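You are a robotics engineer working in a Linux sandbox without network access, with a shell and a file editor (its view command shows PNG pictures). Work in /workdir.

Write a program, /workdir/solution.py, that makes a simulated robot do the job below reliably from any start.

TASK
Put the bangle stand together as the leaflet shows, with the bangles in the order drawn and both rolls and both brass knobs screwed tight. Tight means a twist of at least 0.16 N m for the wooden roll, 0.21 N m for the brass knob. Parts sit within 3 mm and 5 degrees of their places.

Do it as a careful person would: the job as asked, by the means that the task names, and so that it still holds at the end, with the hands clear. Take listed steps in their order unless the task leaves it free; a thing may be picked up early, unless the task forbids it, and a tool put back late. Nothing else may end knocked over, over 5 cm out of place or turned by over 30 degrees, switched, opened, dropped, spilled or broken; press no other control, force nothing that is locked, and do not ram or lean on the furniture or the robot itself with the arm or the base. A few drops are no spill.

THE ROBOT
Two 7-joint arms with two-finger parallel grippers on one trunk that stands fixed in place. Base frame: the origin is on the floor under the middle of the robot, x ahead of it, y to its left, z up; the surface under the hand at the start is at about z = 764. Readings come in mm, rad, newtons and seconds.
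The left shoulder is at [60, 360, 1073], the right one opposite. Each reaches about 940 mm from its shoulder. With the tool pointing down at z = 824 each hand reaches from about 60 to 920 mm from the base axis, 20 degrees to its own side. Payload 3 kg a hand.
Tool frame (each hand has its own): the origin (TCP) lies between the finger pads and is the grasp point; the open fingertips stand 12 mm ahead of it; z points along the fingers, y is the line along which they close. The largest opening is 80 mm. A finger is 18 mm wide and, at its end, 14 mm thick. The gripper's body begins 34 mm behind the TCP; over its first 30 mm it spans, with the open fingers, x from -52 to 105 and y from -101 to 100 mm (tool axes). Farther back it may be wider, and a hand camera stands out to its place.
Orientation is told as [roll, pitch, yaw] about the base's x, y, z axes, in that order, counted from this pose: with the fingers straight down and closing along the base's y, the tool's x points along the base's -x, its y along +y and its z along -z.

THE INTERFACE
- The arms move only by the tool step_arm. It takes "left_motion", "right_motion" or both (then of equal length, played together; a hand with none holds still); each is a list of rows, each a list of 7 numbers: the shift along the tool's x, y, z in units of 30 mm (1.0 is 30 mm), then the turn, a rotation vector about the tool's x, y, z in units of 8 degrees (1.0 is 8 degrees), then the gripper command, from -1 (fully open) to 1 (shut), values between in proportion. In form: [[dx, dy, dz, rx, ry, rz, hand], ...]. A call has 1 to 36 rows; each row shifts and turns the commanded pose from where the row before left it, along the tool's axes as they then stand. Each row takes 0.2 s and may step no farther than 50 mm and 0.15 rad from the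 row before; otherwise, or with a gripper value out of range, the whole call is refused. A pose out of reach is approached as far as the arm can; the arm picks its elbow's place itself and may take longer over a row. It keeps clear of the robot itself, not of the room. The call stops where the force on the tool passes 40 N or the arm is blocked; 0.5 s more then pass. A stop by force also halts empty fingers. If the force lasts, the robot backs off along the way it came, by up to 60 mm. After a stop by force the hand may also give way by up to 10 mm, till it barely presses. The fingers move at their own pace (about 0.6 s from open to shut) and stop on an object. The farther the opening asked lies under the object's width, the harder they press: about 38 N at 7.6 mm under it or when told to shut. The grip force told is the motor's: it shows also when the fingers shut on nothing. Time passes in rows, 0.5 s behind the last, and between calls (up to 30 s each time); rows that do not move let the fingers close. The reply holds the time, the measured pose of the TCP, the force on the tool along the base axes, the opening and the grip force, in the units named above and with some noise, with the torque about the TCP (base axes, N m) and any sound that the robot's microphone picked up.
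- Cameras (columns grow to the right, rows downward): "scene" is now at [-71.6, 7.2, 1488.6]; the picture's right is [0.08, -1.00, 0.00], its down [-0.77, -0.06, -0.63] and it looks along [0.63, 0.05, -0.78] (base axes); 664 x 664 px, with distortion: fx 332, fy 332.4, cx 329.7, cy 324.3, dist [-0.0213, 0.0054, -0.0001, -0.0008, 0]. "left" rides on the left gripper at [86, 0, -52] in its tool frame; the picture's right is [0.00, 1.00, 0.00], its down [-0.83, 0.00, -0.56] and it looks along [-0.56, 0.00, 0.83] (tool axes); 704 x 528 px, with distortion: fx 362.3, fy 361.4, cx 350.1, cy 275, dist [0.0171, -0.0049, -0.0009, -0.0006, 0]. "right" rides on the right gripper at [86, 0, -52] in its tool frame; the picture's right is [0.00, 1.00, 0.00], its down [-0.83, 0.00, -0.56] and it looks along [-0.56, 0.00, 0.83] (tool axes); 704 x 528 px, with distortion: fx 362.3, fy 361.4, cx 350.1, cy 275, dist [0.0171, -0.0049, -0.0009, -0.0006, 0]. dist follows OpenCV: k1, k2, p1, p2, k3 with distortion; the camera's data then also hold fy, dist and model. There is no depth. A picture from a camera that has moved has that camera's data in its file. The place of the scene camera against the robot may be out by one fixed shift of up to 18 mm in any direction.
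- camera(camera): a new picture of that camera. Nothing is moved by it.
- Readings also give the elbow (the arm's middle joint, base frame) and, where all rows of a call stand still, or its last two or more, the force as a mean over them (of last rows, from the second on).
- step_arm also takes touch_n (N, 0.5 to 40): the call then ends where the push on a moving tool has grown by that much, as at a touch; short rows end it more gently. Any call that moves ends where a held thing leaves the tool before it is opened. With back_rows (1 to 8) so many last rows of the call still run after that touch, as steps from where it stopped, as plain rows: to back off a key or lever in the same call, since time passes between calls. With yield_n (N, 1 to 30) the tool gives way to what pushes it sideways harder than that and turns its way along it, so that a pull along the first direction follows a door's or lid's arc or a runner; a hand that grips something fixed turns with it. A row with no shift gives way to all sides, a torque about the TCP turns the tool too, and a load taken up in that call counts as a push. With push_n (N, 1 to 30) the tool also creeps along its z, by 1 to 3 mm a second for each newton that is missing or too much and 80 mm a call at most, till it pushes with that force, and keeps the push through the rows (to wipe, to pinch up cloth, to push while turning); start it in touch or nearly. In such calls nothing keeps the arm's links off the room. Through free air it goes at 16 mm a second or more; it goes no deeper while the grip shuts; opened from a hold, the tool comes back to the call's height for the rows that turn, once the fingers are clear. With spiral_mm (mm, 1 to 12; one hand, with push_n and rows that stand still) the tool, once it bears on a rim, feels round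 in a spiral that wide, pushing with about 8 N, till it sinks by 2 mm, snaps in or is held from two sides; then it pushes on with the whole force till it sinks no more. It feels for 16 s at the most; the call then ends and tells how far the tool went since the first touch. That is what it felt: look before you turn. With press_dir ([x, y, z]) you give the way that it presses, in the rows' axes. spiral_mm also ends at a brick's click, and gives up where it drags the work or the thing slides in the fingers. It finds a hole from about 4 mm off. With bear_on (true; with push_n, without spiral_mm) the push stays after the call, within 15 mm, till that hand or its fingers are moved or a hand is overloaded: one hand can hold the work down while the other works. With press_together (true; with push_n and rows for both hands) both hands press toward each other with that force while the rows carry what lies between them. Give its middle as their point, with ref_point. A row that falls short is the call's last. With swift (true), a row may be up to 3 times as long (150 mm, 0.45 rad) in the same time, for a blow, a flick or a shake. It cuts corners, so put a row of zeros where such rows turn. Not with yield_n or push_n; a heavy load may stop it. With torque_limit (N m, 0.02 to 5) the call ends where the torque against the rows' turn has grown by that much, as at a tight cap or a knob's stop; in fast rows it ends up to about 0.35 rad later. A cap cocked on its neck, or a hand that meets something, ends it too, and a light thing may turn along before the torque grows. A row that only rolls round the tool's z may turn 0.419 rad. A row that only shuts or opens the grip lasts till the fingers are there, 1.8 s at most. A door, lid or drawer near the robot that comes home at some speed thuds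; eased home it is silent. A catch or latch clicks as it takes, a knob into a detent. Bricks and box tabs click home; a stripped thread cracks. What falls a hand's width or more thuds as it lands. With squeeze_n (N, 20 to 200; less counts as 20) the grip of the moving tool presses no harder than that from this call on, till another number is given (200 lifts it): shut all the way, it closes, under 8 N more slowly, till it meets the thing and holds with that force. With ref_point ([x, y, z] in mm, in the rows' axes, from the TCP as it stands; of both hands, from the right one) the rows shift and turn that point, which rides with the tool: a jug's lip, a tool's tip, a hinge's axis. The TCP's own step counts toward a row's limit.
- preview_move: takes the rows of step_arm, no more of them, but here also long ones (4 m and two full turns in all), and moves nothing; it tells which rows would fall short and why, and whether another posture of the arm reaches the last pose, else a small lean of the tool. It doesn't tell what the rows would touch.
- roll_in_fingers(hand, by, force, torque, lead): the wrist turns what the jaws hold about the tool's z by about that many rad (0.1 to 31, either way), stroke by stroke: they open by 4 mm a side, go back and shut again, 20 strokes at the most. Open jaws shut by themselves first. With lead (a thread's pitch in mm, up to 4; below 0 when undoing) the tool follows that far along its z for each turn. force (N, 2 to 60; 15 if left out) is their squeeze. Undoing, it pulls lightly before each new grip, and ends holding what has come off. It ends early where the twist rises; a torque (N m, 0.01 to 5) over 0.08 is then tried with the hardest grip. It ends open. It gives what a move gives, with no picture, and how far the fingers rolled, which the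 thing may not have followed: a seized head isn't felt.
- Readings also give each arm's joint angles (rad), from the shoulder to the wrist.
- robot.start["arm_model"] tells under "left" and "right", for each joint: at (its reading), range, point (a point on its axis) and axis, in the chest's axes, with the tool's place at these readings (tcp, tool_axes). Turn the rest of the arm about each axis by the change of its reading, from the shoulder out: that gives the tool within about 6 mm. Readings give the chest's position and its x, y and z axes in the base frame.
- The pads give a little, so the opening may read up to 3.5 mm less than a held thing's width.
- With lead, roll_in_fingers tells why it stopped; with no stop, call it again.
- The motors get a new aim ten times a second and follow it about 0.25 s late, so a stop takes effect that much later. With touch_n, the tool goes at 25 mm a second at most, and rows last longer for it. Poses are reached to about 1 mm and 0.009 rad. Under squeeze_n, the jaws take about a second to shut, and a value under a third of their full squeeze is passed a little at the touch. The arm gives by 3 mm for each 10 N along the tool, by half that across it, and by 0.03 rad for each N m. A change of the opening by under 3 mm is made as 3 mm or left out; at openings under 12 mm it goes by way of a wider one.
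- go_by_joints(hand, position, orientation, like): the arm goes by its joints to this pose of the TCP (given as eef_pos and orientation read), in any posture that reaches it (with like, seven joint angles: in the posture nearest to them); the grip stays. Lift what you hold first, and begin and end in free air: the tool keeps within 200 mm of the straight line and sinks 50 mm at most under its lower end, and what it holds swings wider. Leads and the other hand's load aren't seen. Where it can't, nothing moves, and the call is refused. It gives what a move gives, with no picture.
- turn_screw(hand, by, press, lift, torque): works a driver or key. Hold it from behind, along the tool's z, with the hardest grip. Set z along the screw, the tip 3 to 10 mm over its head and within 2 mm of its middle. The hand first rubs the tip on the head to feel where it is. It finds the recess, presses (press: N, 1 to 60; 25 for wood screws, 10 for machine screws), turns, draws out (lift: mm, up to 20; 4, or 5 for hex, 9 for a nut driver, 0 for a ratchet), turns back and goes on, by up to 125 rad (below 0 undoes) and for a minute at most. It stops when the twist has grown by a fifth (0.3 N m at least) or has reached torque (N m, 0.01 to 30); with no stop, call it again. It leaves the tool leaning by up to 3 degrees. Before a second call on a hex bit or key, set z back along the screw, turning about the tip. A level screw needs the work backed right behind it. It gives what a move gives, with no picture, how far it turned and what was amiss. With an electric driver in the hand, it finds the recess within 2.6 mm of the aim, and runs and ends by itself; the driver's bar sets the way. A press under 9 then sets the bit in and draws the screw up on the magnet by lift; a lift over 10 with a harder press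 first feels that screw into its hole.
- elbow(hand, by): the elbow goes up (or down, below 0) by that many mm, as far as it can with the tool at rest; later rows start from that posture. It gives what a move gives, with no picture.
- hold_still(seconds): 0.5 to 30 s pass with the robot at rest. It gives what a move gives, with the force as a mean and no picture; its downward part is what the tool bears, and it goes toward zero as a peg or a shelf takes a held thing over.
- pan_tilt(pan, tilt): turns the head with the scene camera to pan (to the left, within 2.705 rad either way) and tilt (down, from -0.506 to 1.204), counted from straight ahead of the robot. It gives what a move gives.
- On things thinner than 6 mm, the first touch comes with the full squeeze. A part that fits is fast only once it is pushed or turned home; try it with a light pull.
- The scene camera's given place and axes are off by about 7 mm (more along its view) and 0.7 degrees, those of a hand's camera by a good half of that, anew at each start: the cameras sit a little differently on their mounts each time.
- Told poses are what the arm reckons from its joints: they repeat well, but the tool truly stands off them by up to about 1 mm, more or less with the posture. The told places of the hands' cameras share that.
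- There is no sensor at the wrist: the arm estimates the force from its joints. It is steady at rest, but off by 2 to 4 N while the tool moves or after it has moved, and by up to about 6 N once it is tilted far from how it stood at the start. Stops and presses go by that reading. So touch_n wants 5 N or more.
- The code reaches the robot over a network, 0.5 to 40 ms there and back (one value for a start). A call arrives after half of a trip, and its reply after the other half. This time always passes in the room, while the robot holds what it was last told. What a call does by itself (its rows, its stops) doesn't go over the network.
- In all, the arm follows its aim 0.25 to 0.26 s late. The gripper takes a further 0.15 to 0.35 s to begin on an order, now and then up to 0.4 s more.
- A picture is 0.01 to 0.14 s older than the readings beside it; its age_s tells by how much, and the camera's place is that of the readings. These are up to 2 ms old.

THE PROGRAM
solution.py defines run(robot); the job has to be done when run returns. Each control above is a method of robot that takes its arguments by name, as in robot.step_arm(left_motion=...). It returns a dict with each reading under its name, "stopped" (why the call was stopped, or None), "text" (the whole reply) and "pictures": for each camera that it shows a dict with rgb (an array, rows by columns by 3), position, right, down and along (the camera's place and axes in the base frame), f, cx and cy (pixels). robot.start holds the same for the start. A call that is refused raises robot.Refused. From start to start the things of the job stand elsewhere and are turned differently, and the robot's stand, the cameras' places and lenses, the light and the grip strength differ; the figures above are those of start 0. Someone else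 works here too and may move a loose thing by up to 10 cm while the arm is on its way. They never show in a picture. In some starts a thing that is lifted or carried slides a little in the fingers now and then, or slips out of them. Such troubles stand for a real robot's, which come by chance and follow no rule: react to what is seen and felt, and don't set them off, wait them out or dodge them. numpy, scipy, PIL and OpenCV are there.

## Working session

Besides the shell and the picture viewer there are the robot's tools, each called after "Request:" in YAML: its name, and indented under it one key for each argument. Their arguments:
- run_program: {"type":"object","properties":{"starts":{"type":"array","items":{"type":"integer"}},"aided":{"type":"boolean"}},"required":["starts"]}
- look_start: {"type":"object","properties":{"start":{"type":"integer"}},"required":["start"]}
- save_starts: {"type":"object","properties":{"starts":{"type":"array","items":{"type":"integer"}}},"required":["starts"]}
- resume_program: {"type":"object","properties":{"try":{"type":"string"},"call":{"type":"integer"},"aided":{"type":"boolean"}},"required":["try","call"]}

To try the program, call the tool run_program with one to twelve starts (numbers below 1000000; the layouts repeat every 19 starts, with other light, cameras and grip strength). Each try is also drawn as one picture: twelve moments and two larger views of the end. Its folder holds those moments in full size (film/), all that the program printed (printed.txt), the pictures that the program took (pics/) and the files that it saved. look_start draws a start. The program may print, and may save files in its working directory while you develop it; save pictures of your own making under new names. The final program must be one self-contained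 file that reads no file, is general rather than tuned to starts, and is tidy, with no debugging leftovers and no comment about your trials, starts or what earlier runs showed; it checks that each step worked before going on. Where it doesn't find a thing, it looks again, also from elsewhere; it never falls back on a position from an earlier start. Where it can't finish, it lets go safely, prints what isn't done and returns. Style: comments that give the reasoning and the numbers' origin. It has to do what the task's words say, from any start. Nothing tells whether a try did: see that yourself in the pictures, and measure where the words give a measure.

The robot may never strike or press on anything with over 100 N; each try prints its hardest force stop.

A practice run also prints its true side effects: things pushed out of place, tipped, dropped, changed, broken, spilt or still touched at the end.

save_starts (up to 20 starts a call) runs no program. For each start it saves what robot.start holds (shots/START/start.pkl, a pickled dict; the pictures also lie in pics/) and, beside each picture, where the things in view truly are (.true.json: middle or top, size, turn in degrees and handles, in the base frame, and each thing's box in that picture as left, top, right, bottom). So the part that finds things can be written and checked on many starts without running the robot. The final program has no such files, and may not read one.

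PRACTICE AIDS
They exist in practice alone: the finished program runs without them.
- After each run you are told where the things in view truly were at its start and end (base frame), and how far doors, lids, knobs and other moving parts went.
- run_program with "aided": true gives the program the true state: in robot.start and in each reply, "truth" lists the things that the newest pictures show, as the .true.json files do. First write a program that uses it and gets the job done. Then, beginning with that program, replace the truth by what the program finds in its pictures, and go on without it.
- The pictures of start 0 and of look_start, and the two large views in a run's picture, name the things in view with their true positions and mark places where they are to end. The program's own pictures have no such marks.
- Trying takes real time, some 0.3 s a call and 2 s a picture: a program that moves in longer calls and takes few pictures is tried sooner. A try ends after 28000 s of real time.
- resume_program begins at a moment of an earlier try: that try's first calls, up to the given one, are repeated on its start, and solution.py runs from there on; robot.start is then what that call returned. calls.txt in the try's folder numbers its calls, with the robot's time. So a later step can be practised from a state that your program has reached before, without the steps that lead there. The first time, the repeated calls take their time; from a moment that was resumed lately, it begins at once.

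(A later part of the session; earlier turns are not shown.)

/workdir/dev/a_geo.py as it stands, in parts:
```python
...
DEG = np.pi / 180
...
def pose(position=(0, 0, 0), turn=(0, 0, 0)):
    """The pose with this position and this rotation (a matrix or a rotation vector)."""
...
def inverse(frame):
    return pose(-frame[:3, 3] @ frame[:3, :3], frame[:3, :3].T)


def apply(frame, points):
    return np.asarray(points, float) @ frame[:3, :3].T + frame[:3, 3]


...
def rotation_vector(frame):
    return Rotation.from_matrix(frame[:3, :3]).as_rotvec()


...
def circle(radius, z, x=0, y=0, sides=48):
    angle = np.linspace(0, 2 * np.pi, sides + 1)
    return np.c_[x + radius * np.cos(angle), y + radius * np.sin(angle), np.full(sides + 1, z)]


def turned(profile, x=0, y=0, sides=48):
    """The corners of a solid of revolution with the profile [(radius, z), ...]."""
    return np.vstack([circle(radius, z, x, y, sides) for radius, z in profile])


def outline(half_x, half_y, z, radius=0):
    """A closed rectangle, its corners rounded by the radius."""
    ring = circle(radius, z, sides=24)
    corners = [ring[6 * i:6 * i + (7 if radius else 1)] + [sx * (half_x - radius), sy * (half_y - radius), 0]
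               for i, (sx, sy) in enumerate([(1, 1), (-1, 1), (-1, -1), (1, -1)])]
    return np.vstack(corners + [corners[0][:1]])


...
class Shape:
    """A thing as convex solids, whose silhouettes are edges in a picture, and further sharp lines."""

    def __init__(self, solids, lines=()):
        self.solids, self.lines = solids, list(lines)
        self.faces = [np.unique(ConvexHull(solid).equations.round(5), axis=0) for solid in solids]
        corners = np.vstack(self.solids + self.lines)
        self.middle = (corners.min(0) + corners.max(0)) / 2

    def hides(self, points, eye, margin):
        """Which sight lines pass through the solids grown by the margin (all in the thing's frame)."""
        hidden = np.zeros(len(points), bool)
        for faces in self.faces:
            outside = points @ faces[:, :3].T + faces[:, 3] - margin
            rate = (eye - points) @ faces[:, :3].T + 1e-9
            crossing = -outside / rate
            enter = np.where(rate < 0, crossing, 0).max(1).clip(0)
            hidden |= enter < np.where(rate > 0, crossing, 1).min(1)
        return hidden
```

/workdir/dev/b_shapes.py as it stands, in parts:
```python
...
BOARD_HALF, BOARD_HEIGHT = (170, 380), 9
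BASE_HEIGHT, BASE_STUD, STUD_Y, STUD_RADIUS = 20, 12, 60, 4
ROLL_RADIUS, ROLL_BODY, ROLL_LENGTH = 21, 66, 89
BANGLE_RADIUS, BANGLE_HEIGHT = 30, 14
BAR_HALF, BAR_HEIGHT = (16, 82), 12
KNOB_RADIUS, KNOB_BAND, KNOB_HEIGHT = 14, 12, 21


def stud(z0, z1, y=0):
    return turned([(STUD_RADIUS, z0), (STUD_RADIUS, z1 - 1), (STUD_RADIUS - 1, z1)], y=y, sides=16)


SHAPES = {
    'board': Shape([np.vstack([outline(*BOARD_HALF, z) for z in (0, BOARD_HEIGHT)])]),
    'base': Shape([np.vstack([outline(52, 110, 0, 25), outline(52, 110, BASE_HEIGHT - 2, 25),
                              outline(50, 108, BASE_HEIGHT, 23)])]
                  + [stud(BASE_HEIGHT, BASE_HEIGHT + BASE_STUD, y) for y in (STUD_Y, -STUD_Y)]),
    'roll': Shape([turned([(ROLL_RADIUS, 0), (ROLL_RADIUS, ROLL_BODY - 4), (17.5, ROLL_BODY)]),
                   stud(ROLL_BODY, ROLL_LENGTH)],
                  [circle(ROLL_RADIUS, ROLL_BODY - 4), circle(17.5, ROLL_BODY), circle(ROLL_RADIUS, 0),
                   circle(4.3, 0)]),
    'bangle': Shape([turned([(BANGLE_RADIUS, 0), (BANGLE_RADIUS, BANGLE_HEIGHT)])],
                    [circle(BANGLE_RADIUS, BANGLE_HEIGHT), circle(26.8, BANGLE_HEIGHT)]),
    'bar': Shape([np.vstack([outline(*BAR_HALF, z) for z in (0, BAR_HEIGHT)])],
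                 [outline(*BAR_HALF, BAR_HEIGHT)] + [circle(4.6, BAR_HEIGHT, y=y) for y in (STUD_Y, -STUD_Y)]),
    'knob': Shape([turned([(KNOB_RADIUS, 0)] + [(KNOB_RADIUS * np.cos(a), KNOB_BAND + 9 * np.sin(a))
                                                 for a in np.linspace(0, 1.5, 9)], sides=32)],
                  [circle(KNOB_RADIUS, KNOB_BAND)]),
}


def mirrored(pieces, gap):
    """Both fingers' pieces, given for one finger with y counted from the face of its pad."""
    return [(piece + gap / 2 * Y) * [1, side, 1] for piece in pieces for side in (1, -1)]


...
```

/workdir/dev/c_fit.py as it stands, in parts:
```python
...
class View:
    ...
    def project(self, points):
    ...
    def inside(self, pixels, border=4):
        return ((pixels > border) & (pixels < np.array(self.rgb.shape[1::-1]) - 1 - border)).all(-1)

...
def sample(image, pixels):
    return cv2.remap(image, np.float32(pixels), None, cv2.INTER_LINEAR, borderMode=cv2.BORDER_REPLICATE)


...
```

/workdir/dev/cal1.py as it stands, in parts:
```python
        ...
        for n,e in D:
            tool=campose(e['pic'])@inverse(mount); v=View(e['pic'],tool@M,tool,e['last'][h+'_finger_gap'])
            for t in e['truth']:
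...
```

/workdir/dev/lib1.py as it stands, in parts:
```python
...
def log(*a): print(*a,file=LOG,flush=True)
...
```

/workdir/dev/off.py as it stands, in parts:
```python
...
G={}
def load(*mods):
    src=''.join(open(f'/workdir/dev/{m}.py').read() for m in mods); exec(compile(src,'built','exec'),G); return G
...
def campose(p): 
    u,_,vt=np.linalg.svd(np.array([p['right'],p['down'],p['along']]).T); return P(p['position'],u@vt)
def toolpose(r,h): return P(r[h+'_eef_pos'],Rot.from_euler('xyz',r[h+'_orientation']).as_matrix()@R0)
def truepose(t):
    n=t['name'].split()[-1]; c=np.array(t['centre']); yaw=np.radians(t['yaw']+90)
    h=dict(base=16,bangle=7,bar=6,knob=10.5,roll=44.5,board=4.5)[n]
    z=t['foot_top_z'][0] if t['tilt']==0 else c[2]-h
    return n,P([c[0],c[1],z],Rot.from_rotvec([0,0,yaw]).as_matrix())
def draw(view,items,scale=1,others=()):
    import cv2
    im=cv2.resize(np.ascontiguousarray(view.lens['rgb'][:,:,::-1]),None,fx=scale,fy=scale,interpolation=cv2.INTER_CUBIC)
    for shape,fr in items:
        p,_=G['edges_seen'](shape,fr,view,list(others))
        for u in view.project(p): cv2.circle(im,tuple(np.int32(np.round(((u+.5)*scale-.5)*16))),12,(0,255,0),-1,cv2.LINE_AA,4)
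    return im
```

```bash
cd /workdir/dev; cat > t1.py <<'E'
from off import *
g=load('a_geo','b_shapes','c_fit'); globals().update({k:v for k,v in g.items() if not k.startswith('__')})
for d in sorted(glob.glob('/workdir/runs/009_*'))[:3]:
  for h in('left',):
    for f in sorted(glob.glob(f'{d}/*_{h}.pkl')):
        e=pickle.load(open(f,'rb')); m=inverse(toolpose(e['last'],h))@campose(e['pic']); print(f[-26:],m[:3,3].round(2),np.degrees(rotation_vector(m)).round(2),e['pic']['age_s'])
for s in range(8):
    e=pickle.load(open(f'/workdir/shots/{s}/start.pkl','rb'))
    for h in('left','right'):
        m=inverse(toolpose(e,h))@campose(e['pictures'][h]); print(s,m[:3,3].round(2),np.degrees(rotation_vector(m)).round(2),end=' ')
    print()
E
python t1.py
```

```text
09_start100/base0_left.pkl [ 85.81   0.15 -52.63] [-26.81 -26.86  87.14] 0.042
09_start100/base1_left.pkl [ 86.36   0.51 -52.74] [-26.83 -26.7   87.12] 0.035
09_start100/base2_left.pkl [ 87.3    0.43 -52.63] [-26.71 -26.82  87.16] 0.027
09_start100/base3_left.pkl [ 86.33  -0.5  -52.46] [-26.74 -26.88  87.13] 0.031
rt100/hov0_bangle_left.pkl [ 87.08  -0.   -52.8 ] [-26.78 -26.74  87.15] 0.041
rt100/hov1_bangle_left.pkl [ 85.98  -0.5  -52.73] [-26.87 -26.87  87.04] 0.049
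rt100/hov2_bangle_left.pkl [ 86.57   0.73 -53.13] [-26.79 -26.79  87.22] 0.047
tart100/hov3_roll_left.pkl [ 86.47   0.33 -52.6 ] [-26.87 -26.77  87.15] 0.047
tart100/hov4_knob_left.pkl [ 86.34   0.66 -52.33] [-26.82 -26.82  87.14] 0.035
/009_start100/sv0_left.pkl [ 8.630e+01 -5.000e-02 -5.288e+01] [-26.86 -26.73  87.1 ] 0.031
/009_start100/sv1_left.pkl [ 85.9    0.15 -52.58] [-26.89 -26.9   87.15] 0.046
09_start101/base0_left.pkl [ 8.559e+01 -7.000e-02 -5.267e+01] [-26.71 -26.87  87.13] 0.134
09_start101/base1_left.pkl [ 86.49   0.97 -52.64] [-26.78 -26.83  87.07] 0.102
09_start101/base2_left.pkl [ 8.71e+01  8.00e-02 -5.29e+01] [-26.82 -26.82  87.13] 0.113
09_start101/base3_left.pkl [ 86.26  -0.51 -52.8 ] [-26.83 -26.77  87.15] 0.121
start101/hov0_bar_left.pkl [ 86.03   0.69 -52.56] [-26.78 -26.85  87.08] 0.122
rt101/hov1_bangle_left.pkl [ 86.56   0.9  -52.67] [-26.75 -26.87  87.13] 0.122
rt101/hov2_bangle_left.pkl [ 85.6    0.2  -52.87] [-26.76 -26.84  87.12] 0.101
rt101/hov3_bangle_left.pkl [ 85.87   0.72 -53.1 ] [-26.76 -26.82  87.13] 0.124
tart101/hov4_roll_left.pkl [ 86.66   0.83 -52.64] [-26.87 -26.77  87.11] 0.116
tart101/hov5_knob_left.pkl [ 87.03   0.63 -52.82] [-26.89 -26.86  87.09] 0.101
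/009_start101/sv0_left.pkl [ 86.12  -0.19 -53.28] [-26.7  -26.81  87.14] 0.132
/009_start101/sv1_left.pkl [ 86.06  -0.25 -52.75] [-26.82 -26.79  87.09] 0.133
09_start103/base0_left.pkl [ 86.53   0.87 -52.78] [-26.76 -26.88  87.03] 0.028
09_start103/base1_left.pkl [ 86.99   0.17 -52.95] [-26.81 -26.84  87.1 ] 0.037
09_start103/base2_left.pkl [ 86.66  -0.64 -52.75] [-26.93 -26.8   87.1 ] 0.024
09_start103/base3_left.pkl [ 85.45   0.18 -53.04] [-26.65 -26.72  87.17] 0.039
rt103/hov0_bangle_left.pkl [ 86.22   0.93 -52.94] [-26.65 -26.86  87.06] 0.046
rt103/hov1_bangle_left.pkl [ 86.83   0.55 -53.06] [-26.66 -26.9   87.06] 0.03
rt103/hov2_bangle_left.pkl [ 86.78   0.71 -52.72] [-26.74 -26.88  87.05] 0.025
tart103/hov3_roll_left.pkl [ 87.08  -0.87 -52.74] [-26.9  -26.72  87.09] 0.031
tart103/hov4_knob_left.pkl [ 86.67   0.45 -53.06] [-26.79 -26.86  87.  ] 0.056
/009_start103/sv0_left.pkl [ 86.85   0.78 -52.6 ] [-26.71 -26.97  87.06] 0.028
/009_start103/sv1_left.pkl [ 86.56   0.38 -52.73] [-26.65 -26.87  87.05] 0.04
0 [ 86.75   0.71 -53.01] [-26.89 -26.75  87.15] 0 [ 8.620e+01  3.000e-02 -5.203e+01] [-26.89 -26.82  87.09] 
1 [ 87.05   0.2  -52.61] [-26.85 -26.87  87.03] 1 [ 86.4   0.  -51.9] [-26.83 -26.77  87.1 ] 
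2 [ 85.79   0.   -52.67] [-26.82 -26.76  87.06] 2 [ 86.4  -0.3 -52.3] [-26.89 -26.76  87.07] 
3 [ 85.6  -0.1 -52.8] [-26.83 -26.76  87.09] 3 [ 8.63e+01 -7.00e-02 -5.24e+01] [-26.86 -26.75  87.06] 
4 [ 8.66e+01 -2.00e-02 -5.24e+01] [-26.86 -26.78  87.07] 4 [ 86.2   0.3 -52.3] [-26.87 -26.74  87.12] 
5 [ 86.5   -0.47 -52.8 ] [-26.76 -26.81  87.06] 5 [ 86.4   0.  -52.1] [-26.84 -26.8   87.02] 
6 [ 86.     0.23 -52.4 ] [-26.67 -26.7   87.1 ] 6 [ 86.1   0.  -52. ] [-26.65 -26.77  87.17] 
7 [ 85.5   -0.47 -52.8 ] [-26.71 -26.85  87.  ] 7 [ 86.5   0.  -52.2] [-26.7  -26.89  87.07] 
```

```bash
cd /workdir/dev; sed -e "s/tool=campose(e\['pic'\])@inverse(mount)/tool=toolpose(e['last'],h)/" -e "s/^    mount=.*/    mount=pose([86.4,0,-52.4],np.array([[0,1,0],[-.8266,0,-.5628],[-.5628,0,.8266]]).T)/" cal1.py > cal2.py; python cal2.py | cut -c1-9,50-200
```

```text
start100 7.1] x [ 1.14  2.03 -2.61  0.34  0.18  0.46] 27 rms 0.39 sc 0.62 2
start100 87.1] x [ 0.23 -0.03  3.27  0.19 -0.14  0.33] 20 rms 0.43 sc 0.65 1
start101 7.1] x [ 2.97  1.19  4.07 -0.04 -0.16 -0.08] 21 rms 0.51 sc 0.59 2
start101 87.1] x [-5.21 -4.1   0.41  0.24 -0.05 -0.14] 26 rms 0.58 sc 0.65 2
start103 7.1] x [-4.57  1.54  6.25 -0.46 -0.32  0.06] 28 rms 0.4 sc 0.61 2
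start103 87.1] x [ 4.37  1.71  2.84 -0.49  0.04 -0.13] 17 rms 0.39 sc 0.62 1
start110 7.1] x [ 2.71  2.01 -3.27  0.38 -0.19 -0.17] 21 rms 0.46 sc 0.59 2
start110 87.1] x [ 3.51  4.18 -2.75  0.23  0.08 -0.19] 19 rms 0.38 sc 0.63 1
_start95 7.1] x [ 0.42  3.29 -0.94 -0.01 -0.28 -0.09] 27 rms 0.37 sc 0.62 2
_start95 87.1] x [-3.26 -1.97  6.01  0.58 -0.48 -0.1 ] 16 rms 0.39 sc 0.6 1
_start96 7.1] x [-2.37  1.84  2.39 -0.26 -0.04 -0.25] 24 rms 0.46 sc 0.62 2
_start96 87.1] x [-0.08 -0.27  2.2   0.03  0.1  -0.  ] 21 rms 0.53 sc 0.63 2
_start97 7.1] x [-5.36 -2.31 -1.1  -0.07  0.43  0.41] 25 rms 0.44 sc 0.62 2
_start97 87.1] x [ 0.82 -0.81  3.58  0.03 -0.05 -0.07] 14 rms 0.29 sc 0.64 1
_start98 7.1] x [ 4.78 -0.12 -1.44  0.05 -0.23  0.08] 29 rms 0.44 sc 0.63 2
_start98 87.1] x [-2.95  1.29  5.67  0.06 -0.39 -0.38] 20 rms 0.38 sc 0.62 2
```

```bash
cd /workdir/dev; cat >> off.py <<'E'
def views(d,pat='*',cal=None):
    cal=cal or pickle.load(open('/workdir/dev/cal.pkl','rb'))
    for f in sorted(glob.glob(f'{d}/{pat}.pkl')):
        h=f[:-4].split('_')[-1]
        if h not in('left','right'): continue
        e=pickle.load(open(f,'rb')); tool=toolpose(e['last'],h)
        v=G['View'](e['pic'],tool@cal[d,h][1],tool,e['last'][h+'_finger_gap']); v.truth=e['truth']; v.name=f[-40:]; v.h=h
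        yield v
def crop(v,im,c,half,scale):
    import cv2
    u=v.project(np.array(c,float))*scale; return cv2.getRectSubPix(im,(2*half,2*half),tuple(map(float,u)))[::-1,::-1]
def grid(ims,cols,out='/workdir/v/m.png'):
    import cv2
    ims=list(ims)+[ims[0]*0]*(-len(ims)%cols); cv2.imwrite(out,np.vstack([np.hstack(ims[i:i+cols]) for i in range(0,len(ims),cols)]))
E
cat > t2.py <<'E'
from off import *
g=load('a_geo','b_shapes','c_fit'); globals().update({k:v for k,v in g.items() if not k.startswith('__')})
ims=[]
for d,pat,k,sc in (('009_start101','hov*knob_left','knob',5),('009_start98','hov*knob_right','knob',5),('009_start101','hov1_bangle_left','bangle',2.6),('009_start98','hov*_roll_right','roll',2.6),('009_start96','hov*bar*','bar',1.6),('009_start101','base0_right','base',1.2)):
    v=next(views('/workdir/runs/'+d,pat)); t=min([t for t in v.truth if t['name'].endswith(k)],key=lambda t:np.linalg.norm(t['centre'][:2]-v.tool[:2,3]))
    _,T=truepose(t); F,s=fit(SHAPES[k],T,[v],[1,1,.3,.1,.1,1]); print(k,(F-T)[:3,3].round(2),round(s,2))
    ims.append(crop(v,draw(v,[(SHAPES[k],F)],sc),apply(F,SHAPES[k].middle),250,sc))
grid(ims,3)
E
python t2.py
```

```text
knob [-0.01 -0.72 -0.02] 0.66
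knob [ 0.48  0.17 -0.05] 0.63
bangle [ 0.06  0.68 -0.23] 0.52
roll [0.21 0.34 0.17] 0.53
bar [ 0.28 -1.35  0.09] 0.72
base [1.81 0.78 0.2 ] 0.64
```

View /workdir/v/m.png

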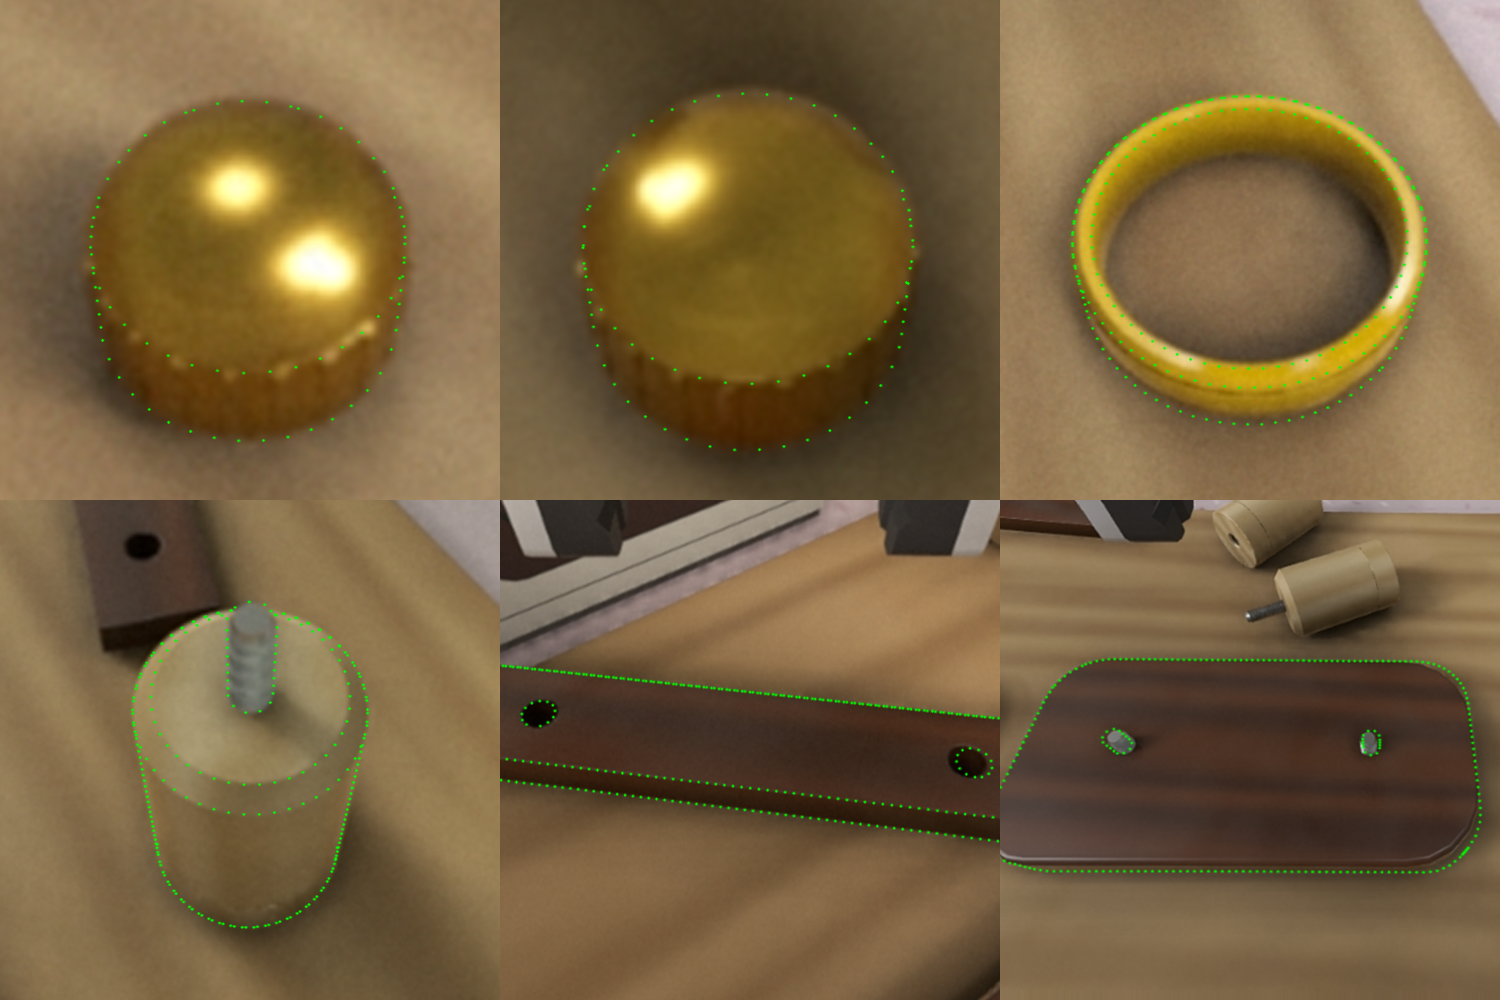

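```bash
cd /workdir/dev; python - <<'E'
s=open('a_geo.py').read()
s=s.replace('''    """A thing as convex solids, whose silhouettes are edges in a picture, and further sharp lines."""

    def __init__(self, solids, lines=()):
        self.solids, self.lines = solids, list(lines)
''','''    """A thing as convex solids, whose silhouettes are edges in a picture, and further sharp lines.

    A ring has a bore (radius, height of its upper rim), through which one can look.
    """

    def __init__(self, solids, lines=(), bore=None):
        self.solids, self.lines, self.bore = solids, list(lines), bore
''')
s=s.replace('''        return hidden
''','''        if self.bore:
            radius, top = self.bore
            at_rim = points + (eye - points) * ((top - points[:, 2]) / (eye[2] - points[:, 2]))[:, None]
            hidden &= np.maximum(np.hypot(*points.T[:2]), np.hypot(*at_rim.T[:2])) > radius + 0.05
        return hidden
''')
open('a_geo.py','w').write(s)
E
cat > dims.py <<'E'
from off import *
g=load('a_geo','b_shapes','c_fit'); globals().update({k:v for k,v in g.items() if not k.startswith('__')})
def bangle(r,c,ri,ci,h): return Shape([turned([(r-c,0),(r,c),(r,h-c),(r-c,h)])],[circle(ri,h-ci),circle(ri,ci)],bore=(ri,h-ci))
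def base(hx,hy,r,b,bb,sy,sr,sh): return Shape([np.vstack([outline(hx-bb,hy-bb,0,r-bb),outline(hx,hy,bb,r),outline(hx,hy,20-b,r),outline(hx-b,hy-b,20,r-b)])]+[turned([(sr,20),(sr,20+sh-1),(sr-1,20+sh)],y=y,sides=16) for y in(sy,-sy)])
def bar(hx,hy,r,sy,h): return Shape([np.vstack([outline(hx,hy,z) for z in(0,h)])],[outline(hx,hy,h)]+[circle(r,h,y=y) for y in(sy,-sy)])
def knob(r,band,h,r2): return Shape([turned([(r,0),(r,band)]+[(r2*np.cos(a),band+(h-band)*np.sin(a)) for a in np.linspace(0,1.5,9)],sides=32)],[circle(r,band)])
def roll(r,z1,r2,z2,sr,L,ln,hole,cb): return Shape([turned([(r-cb,0),(r,cb),(r,z1),(r2,z2)]),turned([(sr,z2),(sr,L-1),(sr-1,L)],sides=16)],[circle(r,z1),circle(r2,z2),circle(r-cb,0),circle(hole,0),circle(r,ln)])
k=sys.argv[1]; f=globals()[k]
x=np.array(dict(bangle=[30,.8,27,.8,14],base=[52,110,28,2,0.1,60,4,12],bar=[16,82,4.6,60,12],knob=[14,12,21,14],roll=[21,62,17.5,66,4,89,12,4.3,.1])[k],float)
S=[]
for d in sorted(glob.glob('/workdir/runs/009_*')):
    for v in views(d,'base[013]*' if k=='base' else f'hov*{k}*'):
        ts=[t for t in v.truth if t['name'].endswith(k)]
        if not ts: continue
        t=min(ts,key=lambda t:np.linalg.norm(t['centre'][:2]-v.tool[:2,3]))
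        if k=='roll' and t['tilt']>0:
            best=max([fit(f(*x),pose(t['centre'],Z*(t['yaw']*DEG+a*np.pi/2))@pose(turn=Y*np.pi/2)@pose(-44.5*Z),[v],[1.5,1.5,.5,.1,.1,2]) for a in range(4)],key=lambda r:r[1])
            if best[1]>.35: S.append((v,best[0]))
        elif t['tilt']==0: S.append((v,fit(f(*x),truepose(t)[1],[v],[1,1,.3,.1,.1,1])[0]))
S=S[::max(1,len(S)//20)]
def sc(x): sh=f(*x); return np.mean([fit(sh,T,[v],[.4,.4,.25,.05,.05,.3])[1] for v,T in S])
b=sc(x); print(k,len(S),b)
for step in(1,.5,.25):
    for i in range(len(x)):
        for s in(1,-1):
            while True:
                y=x.copy(); y[i]+=s*step
                if y[i]<=0: break
                c=sc(y)
                if c>b+.0005: b,x=c,y
                else: break
    print(k,x,round(b,3),flush=True)
E
(for k in bangle bar knob; do python dims.py $k; done) > /tmp/a.txt 2>&1 & (for k in base roll; do python dims.py $k; done) > /tmp/b.txt 2>&1; wait; cat /tmp/a.txt /tmp/b.txt
```

```text
bangle 23 0.5753367497873798
bangle [29.   0.8 27.   0.8 15. ] 0.607
bangle [29.   0.8 26.5  0.8 15. ] 0.64
bangle [29.    0.8  26.75  0.8  15.  ] 0.648
bar 8 0.7552270289301259
bar [16.  82.   0.6 59.  11. ] 0.812
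bar [16.  82.5  0.1 59.  11.5] 0.84
bar [16.   82.5   0.1  59.   11.25] 0.844
knob 16 0.6589914111715915
knob [13. 12. 22. 14.] 0.708
knob [13.5 10.5 22.  14. ] 0.783
knob [13.5  10.25 22.   14.  ] 0.784
base 24 0.6337135011278313
base [5.2e+01 1.1e+02 2.7e+01 3.0e+00 1.0e-01 5.8e+01 4.0e+00 1.0e+01] 0.699
base [5.200e+01 1.105e+02 2.650e+01 3.000e+00 1.000e-01 5.800e+01 4.000e+00
 1.050e+01] 0.703
base [5.2000e+01 1.1025e+02 2.6500e+01 2.7500e+00 1.0000e-01 5.8250e+01
 4.0000e+00 1.0500e+01] 0.709
roll 15 0.5703212855171478
roll [21.  62.  17.5 66.   4.  88.  14.   5.3  0.1] 0.604
roll [21.  62.  17.  66.   3.5 88.  14.   5.3  0.1] 0.617
roll [21.   62.   17.   66.    3.75 88.   14.    5.3   0.1 ] 0.622
```

```bash
cd /workdir/dev; python - <<'E'
s=open('dims.py').read()
s=s[:s.index('b=sc(x)')].replace("bangle=[30,.8,27,.8,14],base=[52,110,28,2,0.1,60,4,12],bar=[16,82,4.6,60,12],knob=[14,12,21,14],roll=[21,62,17.5,66,4,89,12,4.3,.1]","bangle=[29.3,.4,26.6,.4,14.4],base=[52,110,26,2.5,0.5,58,3.8,11.5],bar=[16,82,4.6,58,12],knob=[13.7,11,21.5,13.7],roll=[21,62,17,66,3.8,88.5,14,5,.5]")
s+='''
for i in range(len(x)):
    r=[]
    for dlt in(-1,-.5,-.25,0,.25,.5,1):
        y=x.copy(); y[i]+=dlt; r.append(round(sc(y)*1000) if y[i]>0 else 0)
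    print(k,f.__code__.co_varnames[i],x[i],r,flush=True)
'''
open('dims2.py','w').write(s)
E
(for k in bangle bar knob; do python dims2.py $k; done) > /tmp/a.txt 2>&1 & (for k in base roll; do python dims2.py $k; done) > /tmp/b.txt 2>&1; wait; cat /tmp/a.txt /tmp/b.txt
```

```text
bangle r 29.3 [549, 637, 649, 645, 615, 573, 480]
bangle c 0.4 [0, 0, 626, 645, 652, 656, 646]
bangle ri 26.6 [491, 579, 620, 645, 632, 583, 491]
bangle ci 0.4 [0, 0, 639, 645, 639, 627, 586]
bangle h 14.4 [643, 650, 647, 645, 632, 620, 587]
bar hx 16.0 [546, 740, 815, 789, 677, 535, 563]
bar hy 82.0 [701, 755, 775, 789, 795, 786, 735]
bar r 4.6 [766, 776, 783, 789, 790, 782, 756]
bar sy 58.0 [758, 772, 780, 789, 795, 797, 784]
bar h 12.0 [811, 817, 806, 789, 769, 746, 697]
knob r 13.7 [562, 678, 661, 695, 724, 702, 452]
knob band 11.0 [644, 676, 685, 695, 701, 699, 688]
knob h 21.5 [680, 687, 692, 695, 696, 694, 684]
knob r2 13.7 [576, 642, 670, 695, 718, 744, 550]
base hx 52.0 [624, 675, 715, 705, 640, 561, 465]
base hy 110.0 [658, 687, 699, 705, 706, 698, 668]
base r 26.0 [700, 703, 704, 705, 705, 704, 701]
base b 2.5 [641, 682, 698, 705, 709, 707, 690]
base bb 0.5 [0, 0, 704, 705, 707, 708, 709]
base sy 58.0 [687, 700, 704, 705, 705, 702, 691]
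base sr 3.8 [683, 694, 701, 705, 704, 697, 667]
base sh 11.5 [705, 705, 705, 705, 704, 704, 699]
roll r 21.0 [428, 515, 581, 628, 618, 560, 447]
roll z1 62.0 [580, 609, 622, 628, 624, 611, 580]
roll r2 17.0 [584, 607, 622, 628, 621, 610, 576]
roll z2 66.0 [548, 597, 618, 628, 624, 606, 556]
roll sr 3.8 [610, 620, 629, 628, 623, 613, 594]
roll L 88.5 [628, 626, 628, 628, 630, 629, 626]
roll ln 14.0 [627, 626, 619, 628, 632, 623, 602]
roll hole 5.0 [628, 626, 627, 628, 626, 628, 627]
roll cb 0.5 [0, 0, 627, 628, 621, 611, 586]
```

```bash
cd /workdir/dev; python - <<'E'
s=open('b_shapes.py').read()
a=s.index('def stud'); b=s.index('def mirrored')
s=s[:a]+'''def stud(z0, z1, y=0):
    return turned([(3.8, z0), (3.8, z1 - 1), (2.8, z1)], y=y, sides=16)


SHAPES = {
    'board': Shape([np.vstack([outline(*BOARD_HALF, z) for z in (0, BOARD_HEIGHT)])]),
    'base': Shape([np.vstack([outline(52 - cut, 110 - cut, z, 26 - cut)
                              for cut, z in [(1, 0), (0, 1), (0, BASE_HEIGHT - 2.7), (2.7, BASE_HEIGHT)]])]
                  + [stud(BASE_HEIGHT, BASE_HEIGHT + BASE_STUD, y) for y in (STUD_Y, -STUD_Y)]),
    'roll': Shape([turned([(ROLL_RADIUS, 0), (ROLL_RADIUS, ROLL_BODY - 4), (17, ROLL_BODY)]),
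                   stud(ROLL_BODY, ROLL_LENGTH)],
                  [circle(ROLL_RADIUS, z) for z in (0, 14, ROLL_BODY - 4)] + [circle(17, ROLL_BODY), circle(5, 0)]),
    'bangle': Shape([turned([(28.4, 0), (29.3, 0.9), (29.3, BANGLE_HEIGHT - 0.9), (28.4, BANGLE_HEIGHT)])],
                    [circle(26.6, z) for z in (0.4, BANGLE_HEIGHT - 0.4)], bore=(26.6, BANGLE_HEIGHT - 0.4)),
    'bar': Shape([np.vstack([outline(*BAR_HALF, z) for z in (0, BAR_HEIGHT)])],
                 [outline(*BAR_HALF, BAR_HEIGHT)] + [circle(4.7, BAR_HEIGHT, y=y) for y in (STUD_Y, -STUD_Y)]),
    'knob': Shape([turned([(KNOB_RADIUS, 0)] + [(KNOB_RADIUS * np.cos(a), KNOB_BAND + 10 * np.sin(a))
                                                 for a in np.linspace(0, 1.5, 9)], sides=32)],
                  [circle(KNOB_RADIUS, KNOB_BAND)]),
}


'''+s[b:]
s=s.replace('20, 12, 60, 4','20, 12, 58, 4').replace('= 14, 12, 21','= 14, 11.3, 21')
open('b_shapes.py','w').write(s)
E
python cal2.py | cut -c1-9,50-200 | awk '{print $(NF-3)}' | tr '\n' ' '
cat > t3.py <<'E'
from off import *
import cv2
g=load('a_geo','b_shapes','c_fit'); globals().update({k:v for k,v in g.items() if not k.startswith('__')})
# warp finger pictures onto the plane x=9 of the tool, averaged over all calibrated cameras
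ims=[]
for xx in (9,):
  for pat in ('base0*','base2*'):
    acc=[]
    for d in sorted(glob.glob('/workdir/runs/009_*')):
        for v in views(d,pat):
            for s in(1,-1):
                yy,zz=np.meshgrid(np.arange(-5,30,.05),np.arange(-28,17,.05)); Pt=np.stack([yy*0+xx,s*(yy+v.gap/2),zz],-1)
                acc.append(sample(np.float32(v.lens['rgb']),v.project(apply(v.tool,Pt))))
    im=np.uint8(np.clip(np.mean(acc,0)*1.5,0,255))[:,:,::-1].copy()
    for y in range(-5,30,5): cv2.line(im,((y+5)*20,0),((y+5)*20,899),(0,255,0),1); cv2.putText(im,str(y),((y+5)*20+2,15),0,.5,(0,0,255))
    for z in range(-25,17,5): cv2.line(im,(0,(z+28)*20),(699,(z+28)*20),(0,255,0),1); cv2.putText(im,str(z),(2,(z+28)*20-3),0,.5,(0,0,255))
    ims.append(im)
grid(ims,2)
E
python t3.py
```

```text
0.32 0.35 0.67 0.45 0.39 0.37 0.38 0.3 0.27 0.3 0.34 0.42 0.34 0.32 0.39 0.27 
```

View /workdir/v/m.png

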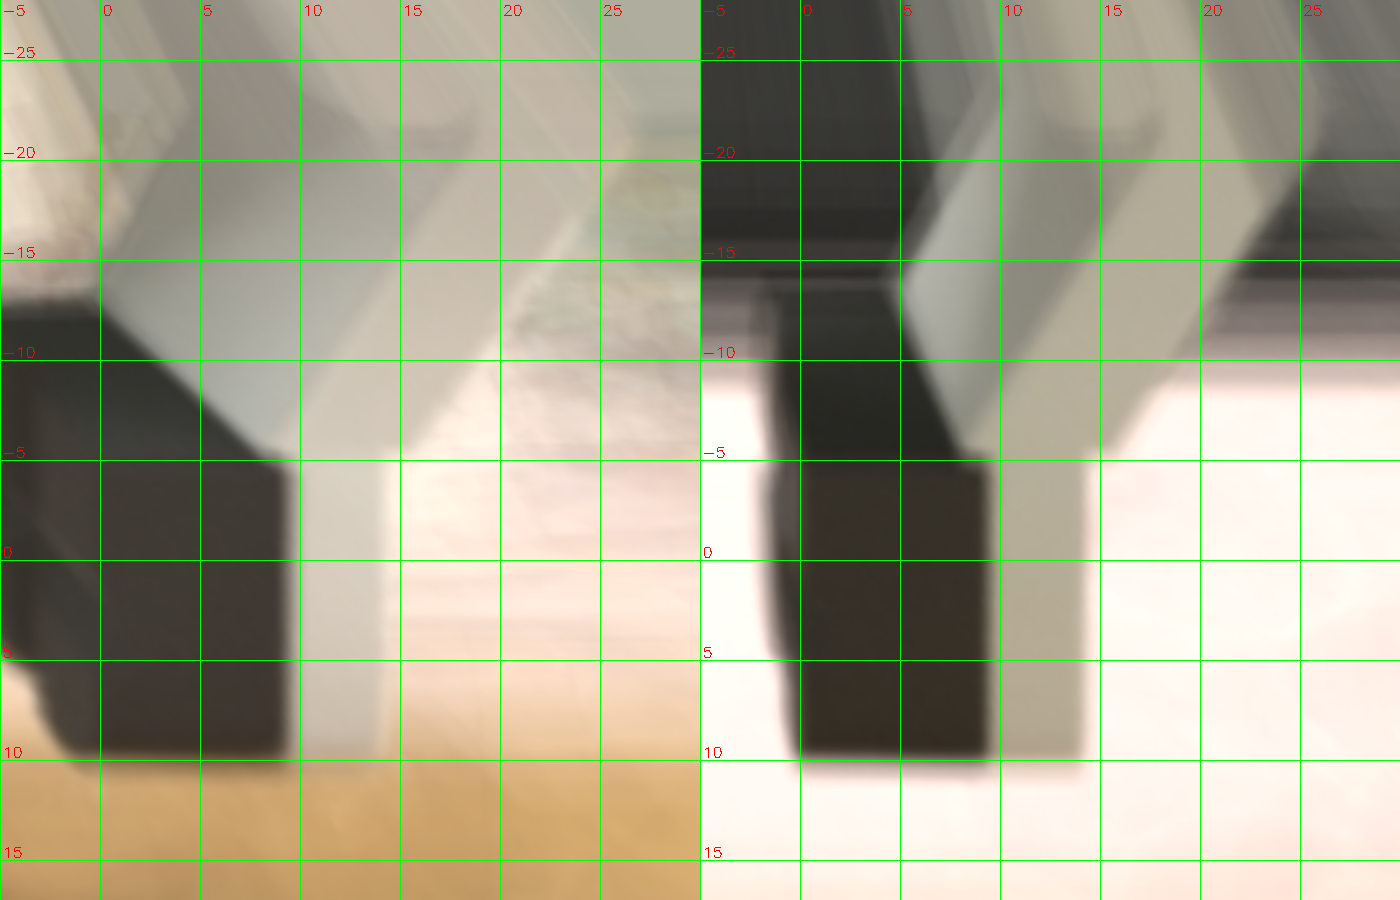

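```bash
cd /workdir/dev; cat > t4.py <<'E'
from off import *
g=load('a_geo','b_shapes','c_fit'); globals().update({k:v for k,v in g.items() if not k.startswith('__')})
cal=pickle.load(open('cal.pkl','rb'))
def fing(gap,zb,yp,yo,zt,yt,ys0,ys1,xf): return Shape([],mirrored([np.array(l,float) for l in([(9,0,zb),(9,yo,zb),(9,yo,zt)],[(9,yp,zb),(9,yp,zt)],[(9,yt,zt),(xf,yt,zt),(xf,1,zt)],[(9,ys0,zt-1),(9,ys1,-21)])],gap))
V=[v for d in sorted(glob.glob('/workdir/runs/009_*')) for v in views(d,'sv0*')]
x=np.array([10.3,9.5,14.2,-5,8,16.2,26,-9])
def sc(x): return np.mean([fit(fing(v.gap,*x),v.tool,[v],[.4,.4,.4,.05,.05,.05],axes=v.tool,fingers=False)[1] for v in V])
b=sc(x); print(b)
for step in(.4,.2,.1):
    for i in range(len(x)):
        for s in(1,-1):
            while True:
                y=x.copy(); y[i]+=s*step; c=sc(y)
                if c>b+.0005: b,x=c,y
                else: break
    print(x,round(b,3),flush=True)
E=[]
for d in sorted(glob.glob('/workdir/runs/009_*')):
    for v in views(d,'sv*'):
        true=v.camera.copy(); v.camera=v.tool@cal[d,v.h][0]
        F,s=fit(fing(v.gap,*x),v.tool,[v],[3.5,3.5,3.5,.3,.3,.3],axes=v.tool,fingers=False)
        M=inverse(F)@v.camera; Mt=inverse(v.tool)@true
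        e=np.r_[[apply(M@inverse(Mt),p)-p for p in np.array([(0,0,0),(0,0,90.)])]].ravel(); E.append(e); print(v.name[-22:],v.gap,round(s,2),e.round(1))
print(np.mean(E,0).round(2),np.std(E,0).round(2))
E
python t4.py
```

```text
0.6676893730305059
[10.3  9.1 14.2 -5.   8.  16.2 26.4 -7.8] 0.838
[10.3  9.1 14.2 -5.   8.  16.2 26.4 -8. ] 0.841
[10.3  9.1 14.2 -5.   8.  16.2 26.4 -8. ] 0.841
_start100/sv0_left.pkl 80.0 0.85 [-0.1 -0.4  0.1 -0.2  0.2  0.1]
start100/sv0_right.pkl 80.0 0.89 [-0.2 -0.4  0.6 -0.1  0.1  0.6]
_start100/sv1_left.pkl 80.0 0.81 [-0.1 -0.4  0.1 -0.3  0.2  0.1]
start100/sv1_right.pkl 80.0 0.72 [-0.2 -0.4  0.7 -0.1  0.1  0.7]
_start101/sv0_left.pkl 79.9 0.84 [-1.2 -0.2  0.2 -1.  -0.2  0.2]
start101/sv0_right.pkl 79.9 0.86 [-0.5 -0.2 -0.  -0.3 -0.1 -0. ]
_start101/sv1_left.pkl 79.9 0.78 [-1.2 -0.2  0.2 -1.2 -0.2  0.2]
start101/sv1_right.pkl 79.9 0.76 [-0.5 -0.1 -0.1 -0.4 -0.  -0.1]
_start103/sv0_left.pkl 80.0 0.39 [ 4.  -3.1 -2.1  4.6 -3.9 -2.1]
start103/sv0_right.pkl 80.0 0.89 [-0.7  0.6  0.  -0.5  0.2  0. ]
_start103/sv1_left.pkl 80.0 0.53 [ 3.  -2.3 -1.4  3.6 -3.1 -1.4]
start103/sv1_right.pkl 80.0 0.79 [-0.7  0.6  0.  -0.6  0.1  0. ]
_start110/sv0_left.pkl 80.0 0.79 [-0.4 -0.7  0.4  0.1 -0.5  0.4]
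start110/sv0_right.pkl 80.0 0.89 [-0.5  0.1  0.3 -0.4  0.1  0.3]
_start110/sv1_left.pkl 80.0 0.78 [-0.4 -0.7  0.5  0.  -0.5  0.5]
start110/sv1_right.pkl 80.0 0.77 [-0.4  0.1  0.3 -0.4  0.1  0.3]
9_start95/sv0_left.pkl 80.0 0.86 [-0.4 -0.2  0.5  0.  -0.2  0.5]
_start95/sv0_right.pkl 80.0 0.84 [0.1 0.  0.6 0.7 0.1 0.6]
9_start95/sv1_left.pkl 80.0 0.81 [-0.4 -0.2  0.5 -0.1 -0.2  0.5]
_start95/sv1_right.pkl 80.0 0.51 [ 1.2  0.9 -0.7  2.1  2.  -0.7]
9_start96/sv0_left.pkl 80.0 0.85 [-0.5  0.  -0.1 -0.2 -0.1 -0.1]
_start96/sv0_right.pkl 80.0 0.87 [-0.3  0.3  0.6 -0.3  0.3  0.7]
9_start96/sv1_left.pkl 80.0 0.85 [-0.5  0.  -0.1 -0.3 -0.1 -0.1]
_start96/sv1_right.pkl 80.0 0.79 [-0.3  0.3  0.6 -0.3  0.3  0.6]
9_start97/sv0_left.pkl 80.1 0.82 [-0.3 -0.5  0.7 -0.5 -0.1  0.7]
_start97/sv0_right.pkl 80.1 0.88 [ 0.  -0.2  0.1  0.2 -0.3  0.1]
9_start97/sv1_left.pkl 80.1 0.8 [-0.3 -0.5  0.6 -0.6 -0.1  0.6]
_start97/sv1_right.pkl 80.1 0.78 [ 0.1 -0.2  0.1  0.2 -0.3  0.1]
9_start98/sv0_left.pkl 80.0 0.85 [-0.8  0.3 -0.2 -0.4  0.4 -0.2]
_start98/sv0_right.pkl 80.0 0.84 [-0.1 -0.1  0.6  0.4 -0.3  0.6]
9_start98/sv1_left.pkl 80.0 0.81 [-0.8  0.3 -0.2 -0.5  0.4 -0.2]
_start98/sv1_right.pkl 80.0 0.75 [-0.  -0.1  0.6  0.5 -0.3  0.6]
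[-0.1  -0.23  0.13  0.11 -0.19  0.13] [1.03 0.74 0.59 1.17 0.96 0.59]
```

```bash
cd /workdir/dev; cat > t5.py <<'E'
from off import *
import cv2
g=load('a_geo','b_shapes','c_fit'); globals().update({k:v for k,v in g.items() if not k.startswith('__')})
ims=[]
for d,pat in (('009_start100','sv1_right'),('009_start103','sv1_left'),('009_start101','sv0_right'),('009_start98','sv0_right')):
    v=next(views('/workdir/runs/'+d,pat)); b=np.array([t for t in v.truth if t['name'].endswith('board')][0]['centre'])
    xx,yy=np.meshgrid(np.arange(-150,150,4),np.arange(-350,350,4)); Pt=np.stack([xx+b[0],yy+b[1],xx*0+773],-1); u=v.project(Pt); L=np.log(v.rgb+3)
    ref=np.median(sample(L,u)[v.inside(u)],0); print(np.exp(ref))
    D=cv2.GaussianBlur(L,(0,0),1.2)-ref
    f=lambda a,s: cv2.cvtColor(np.uint8(np.clip(128+a*s,0,255)),cv2.COLOR_GRAY2BGR)[::-1,::-1]
    ims+=[cv2.resize(i,None,fx=.7,fy=.7,interpolation=cv2.INTER_AREA) for i in(v.lens['rgb'][::-1,::-1,::-1],f(D[...,0]-D[...,1],500),f(D[...,2]-D[...,1],300))]
grid(ims,3)
E
python t5.py
```

```text
[172.14177 132.46042  85.4537 ]
[132.33566 105.0881   72.54177]
[120.02032  99.68422  71.85438]
[146.14218 122.3689   84.78327]
```

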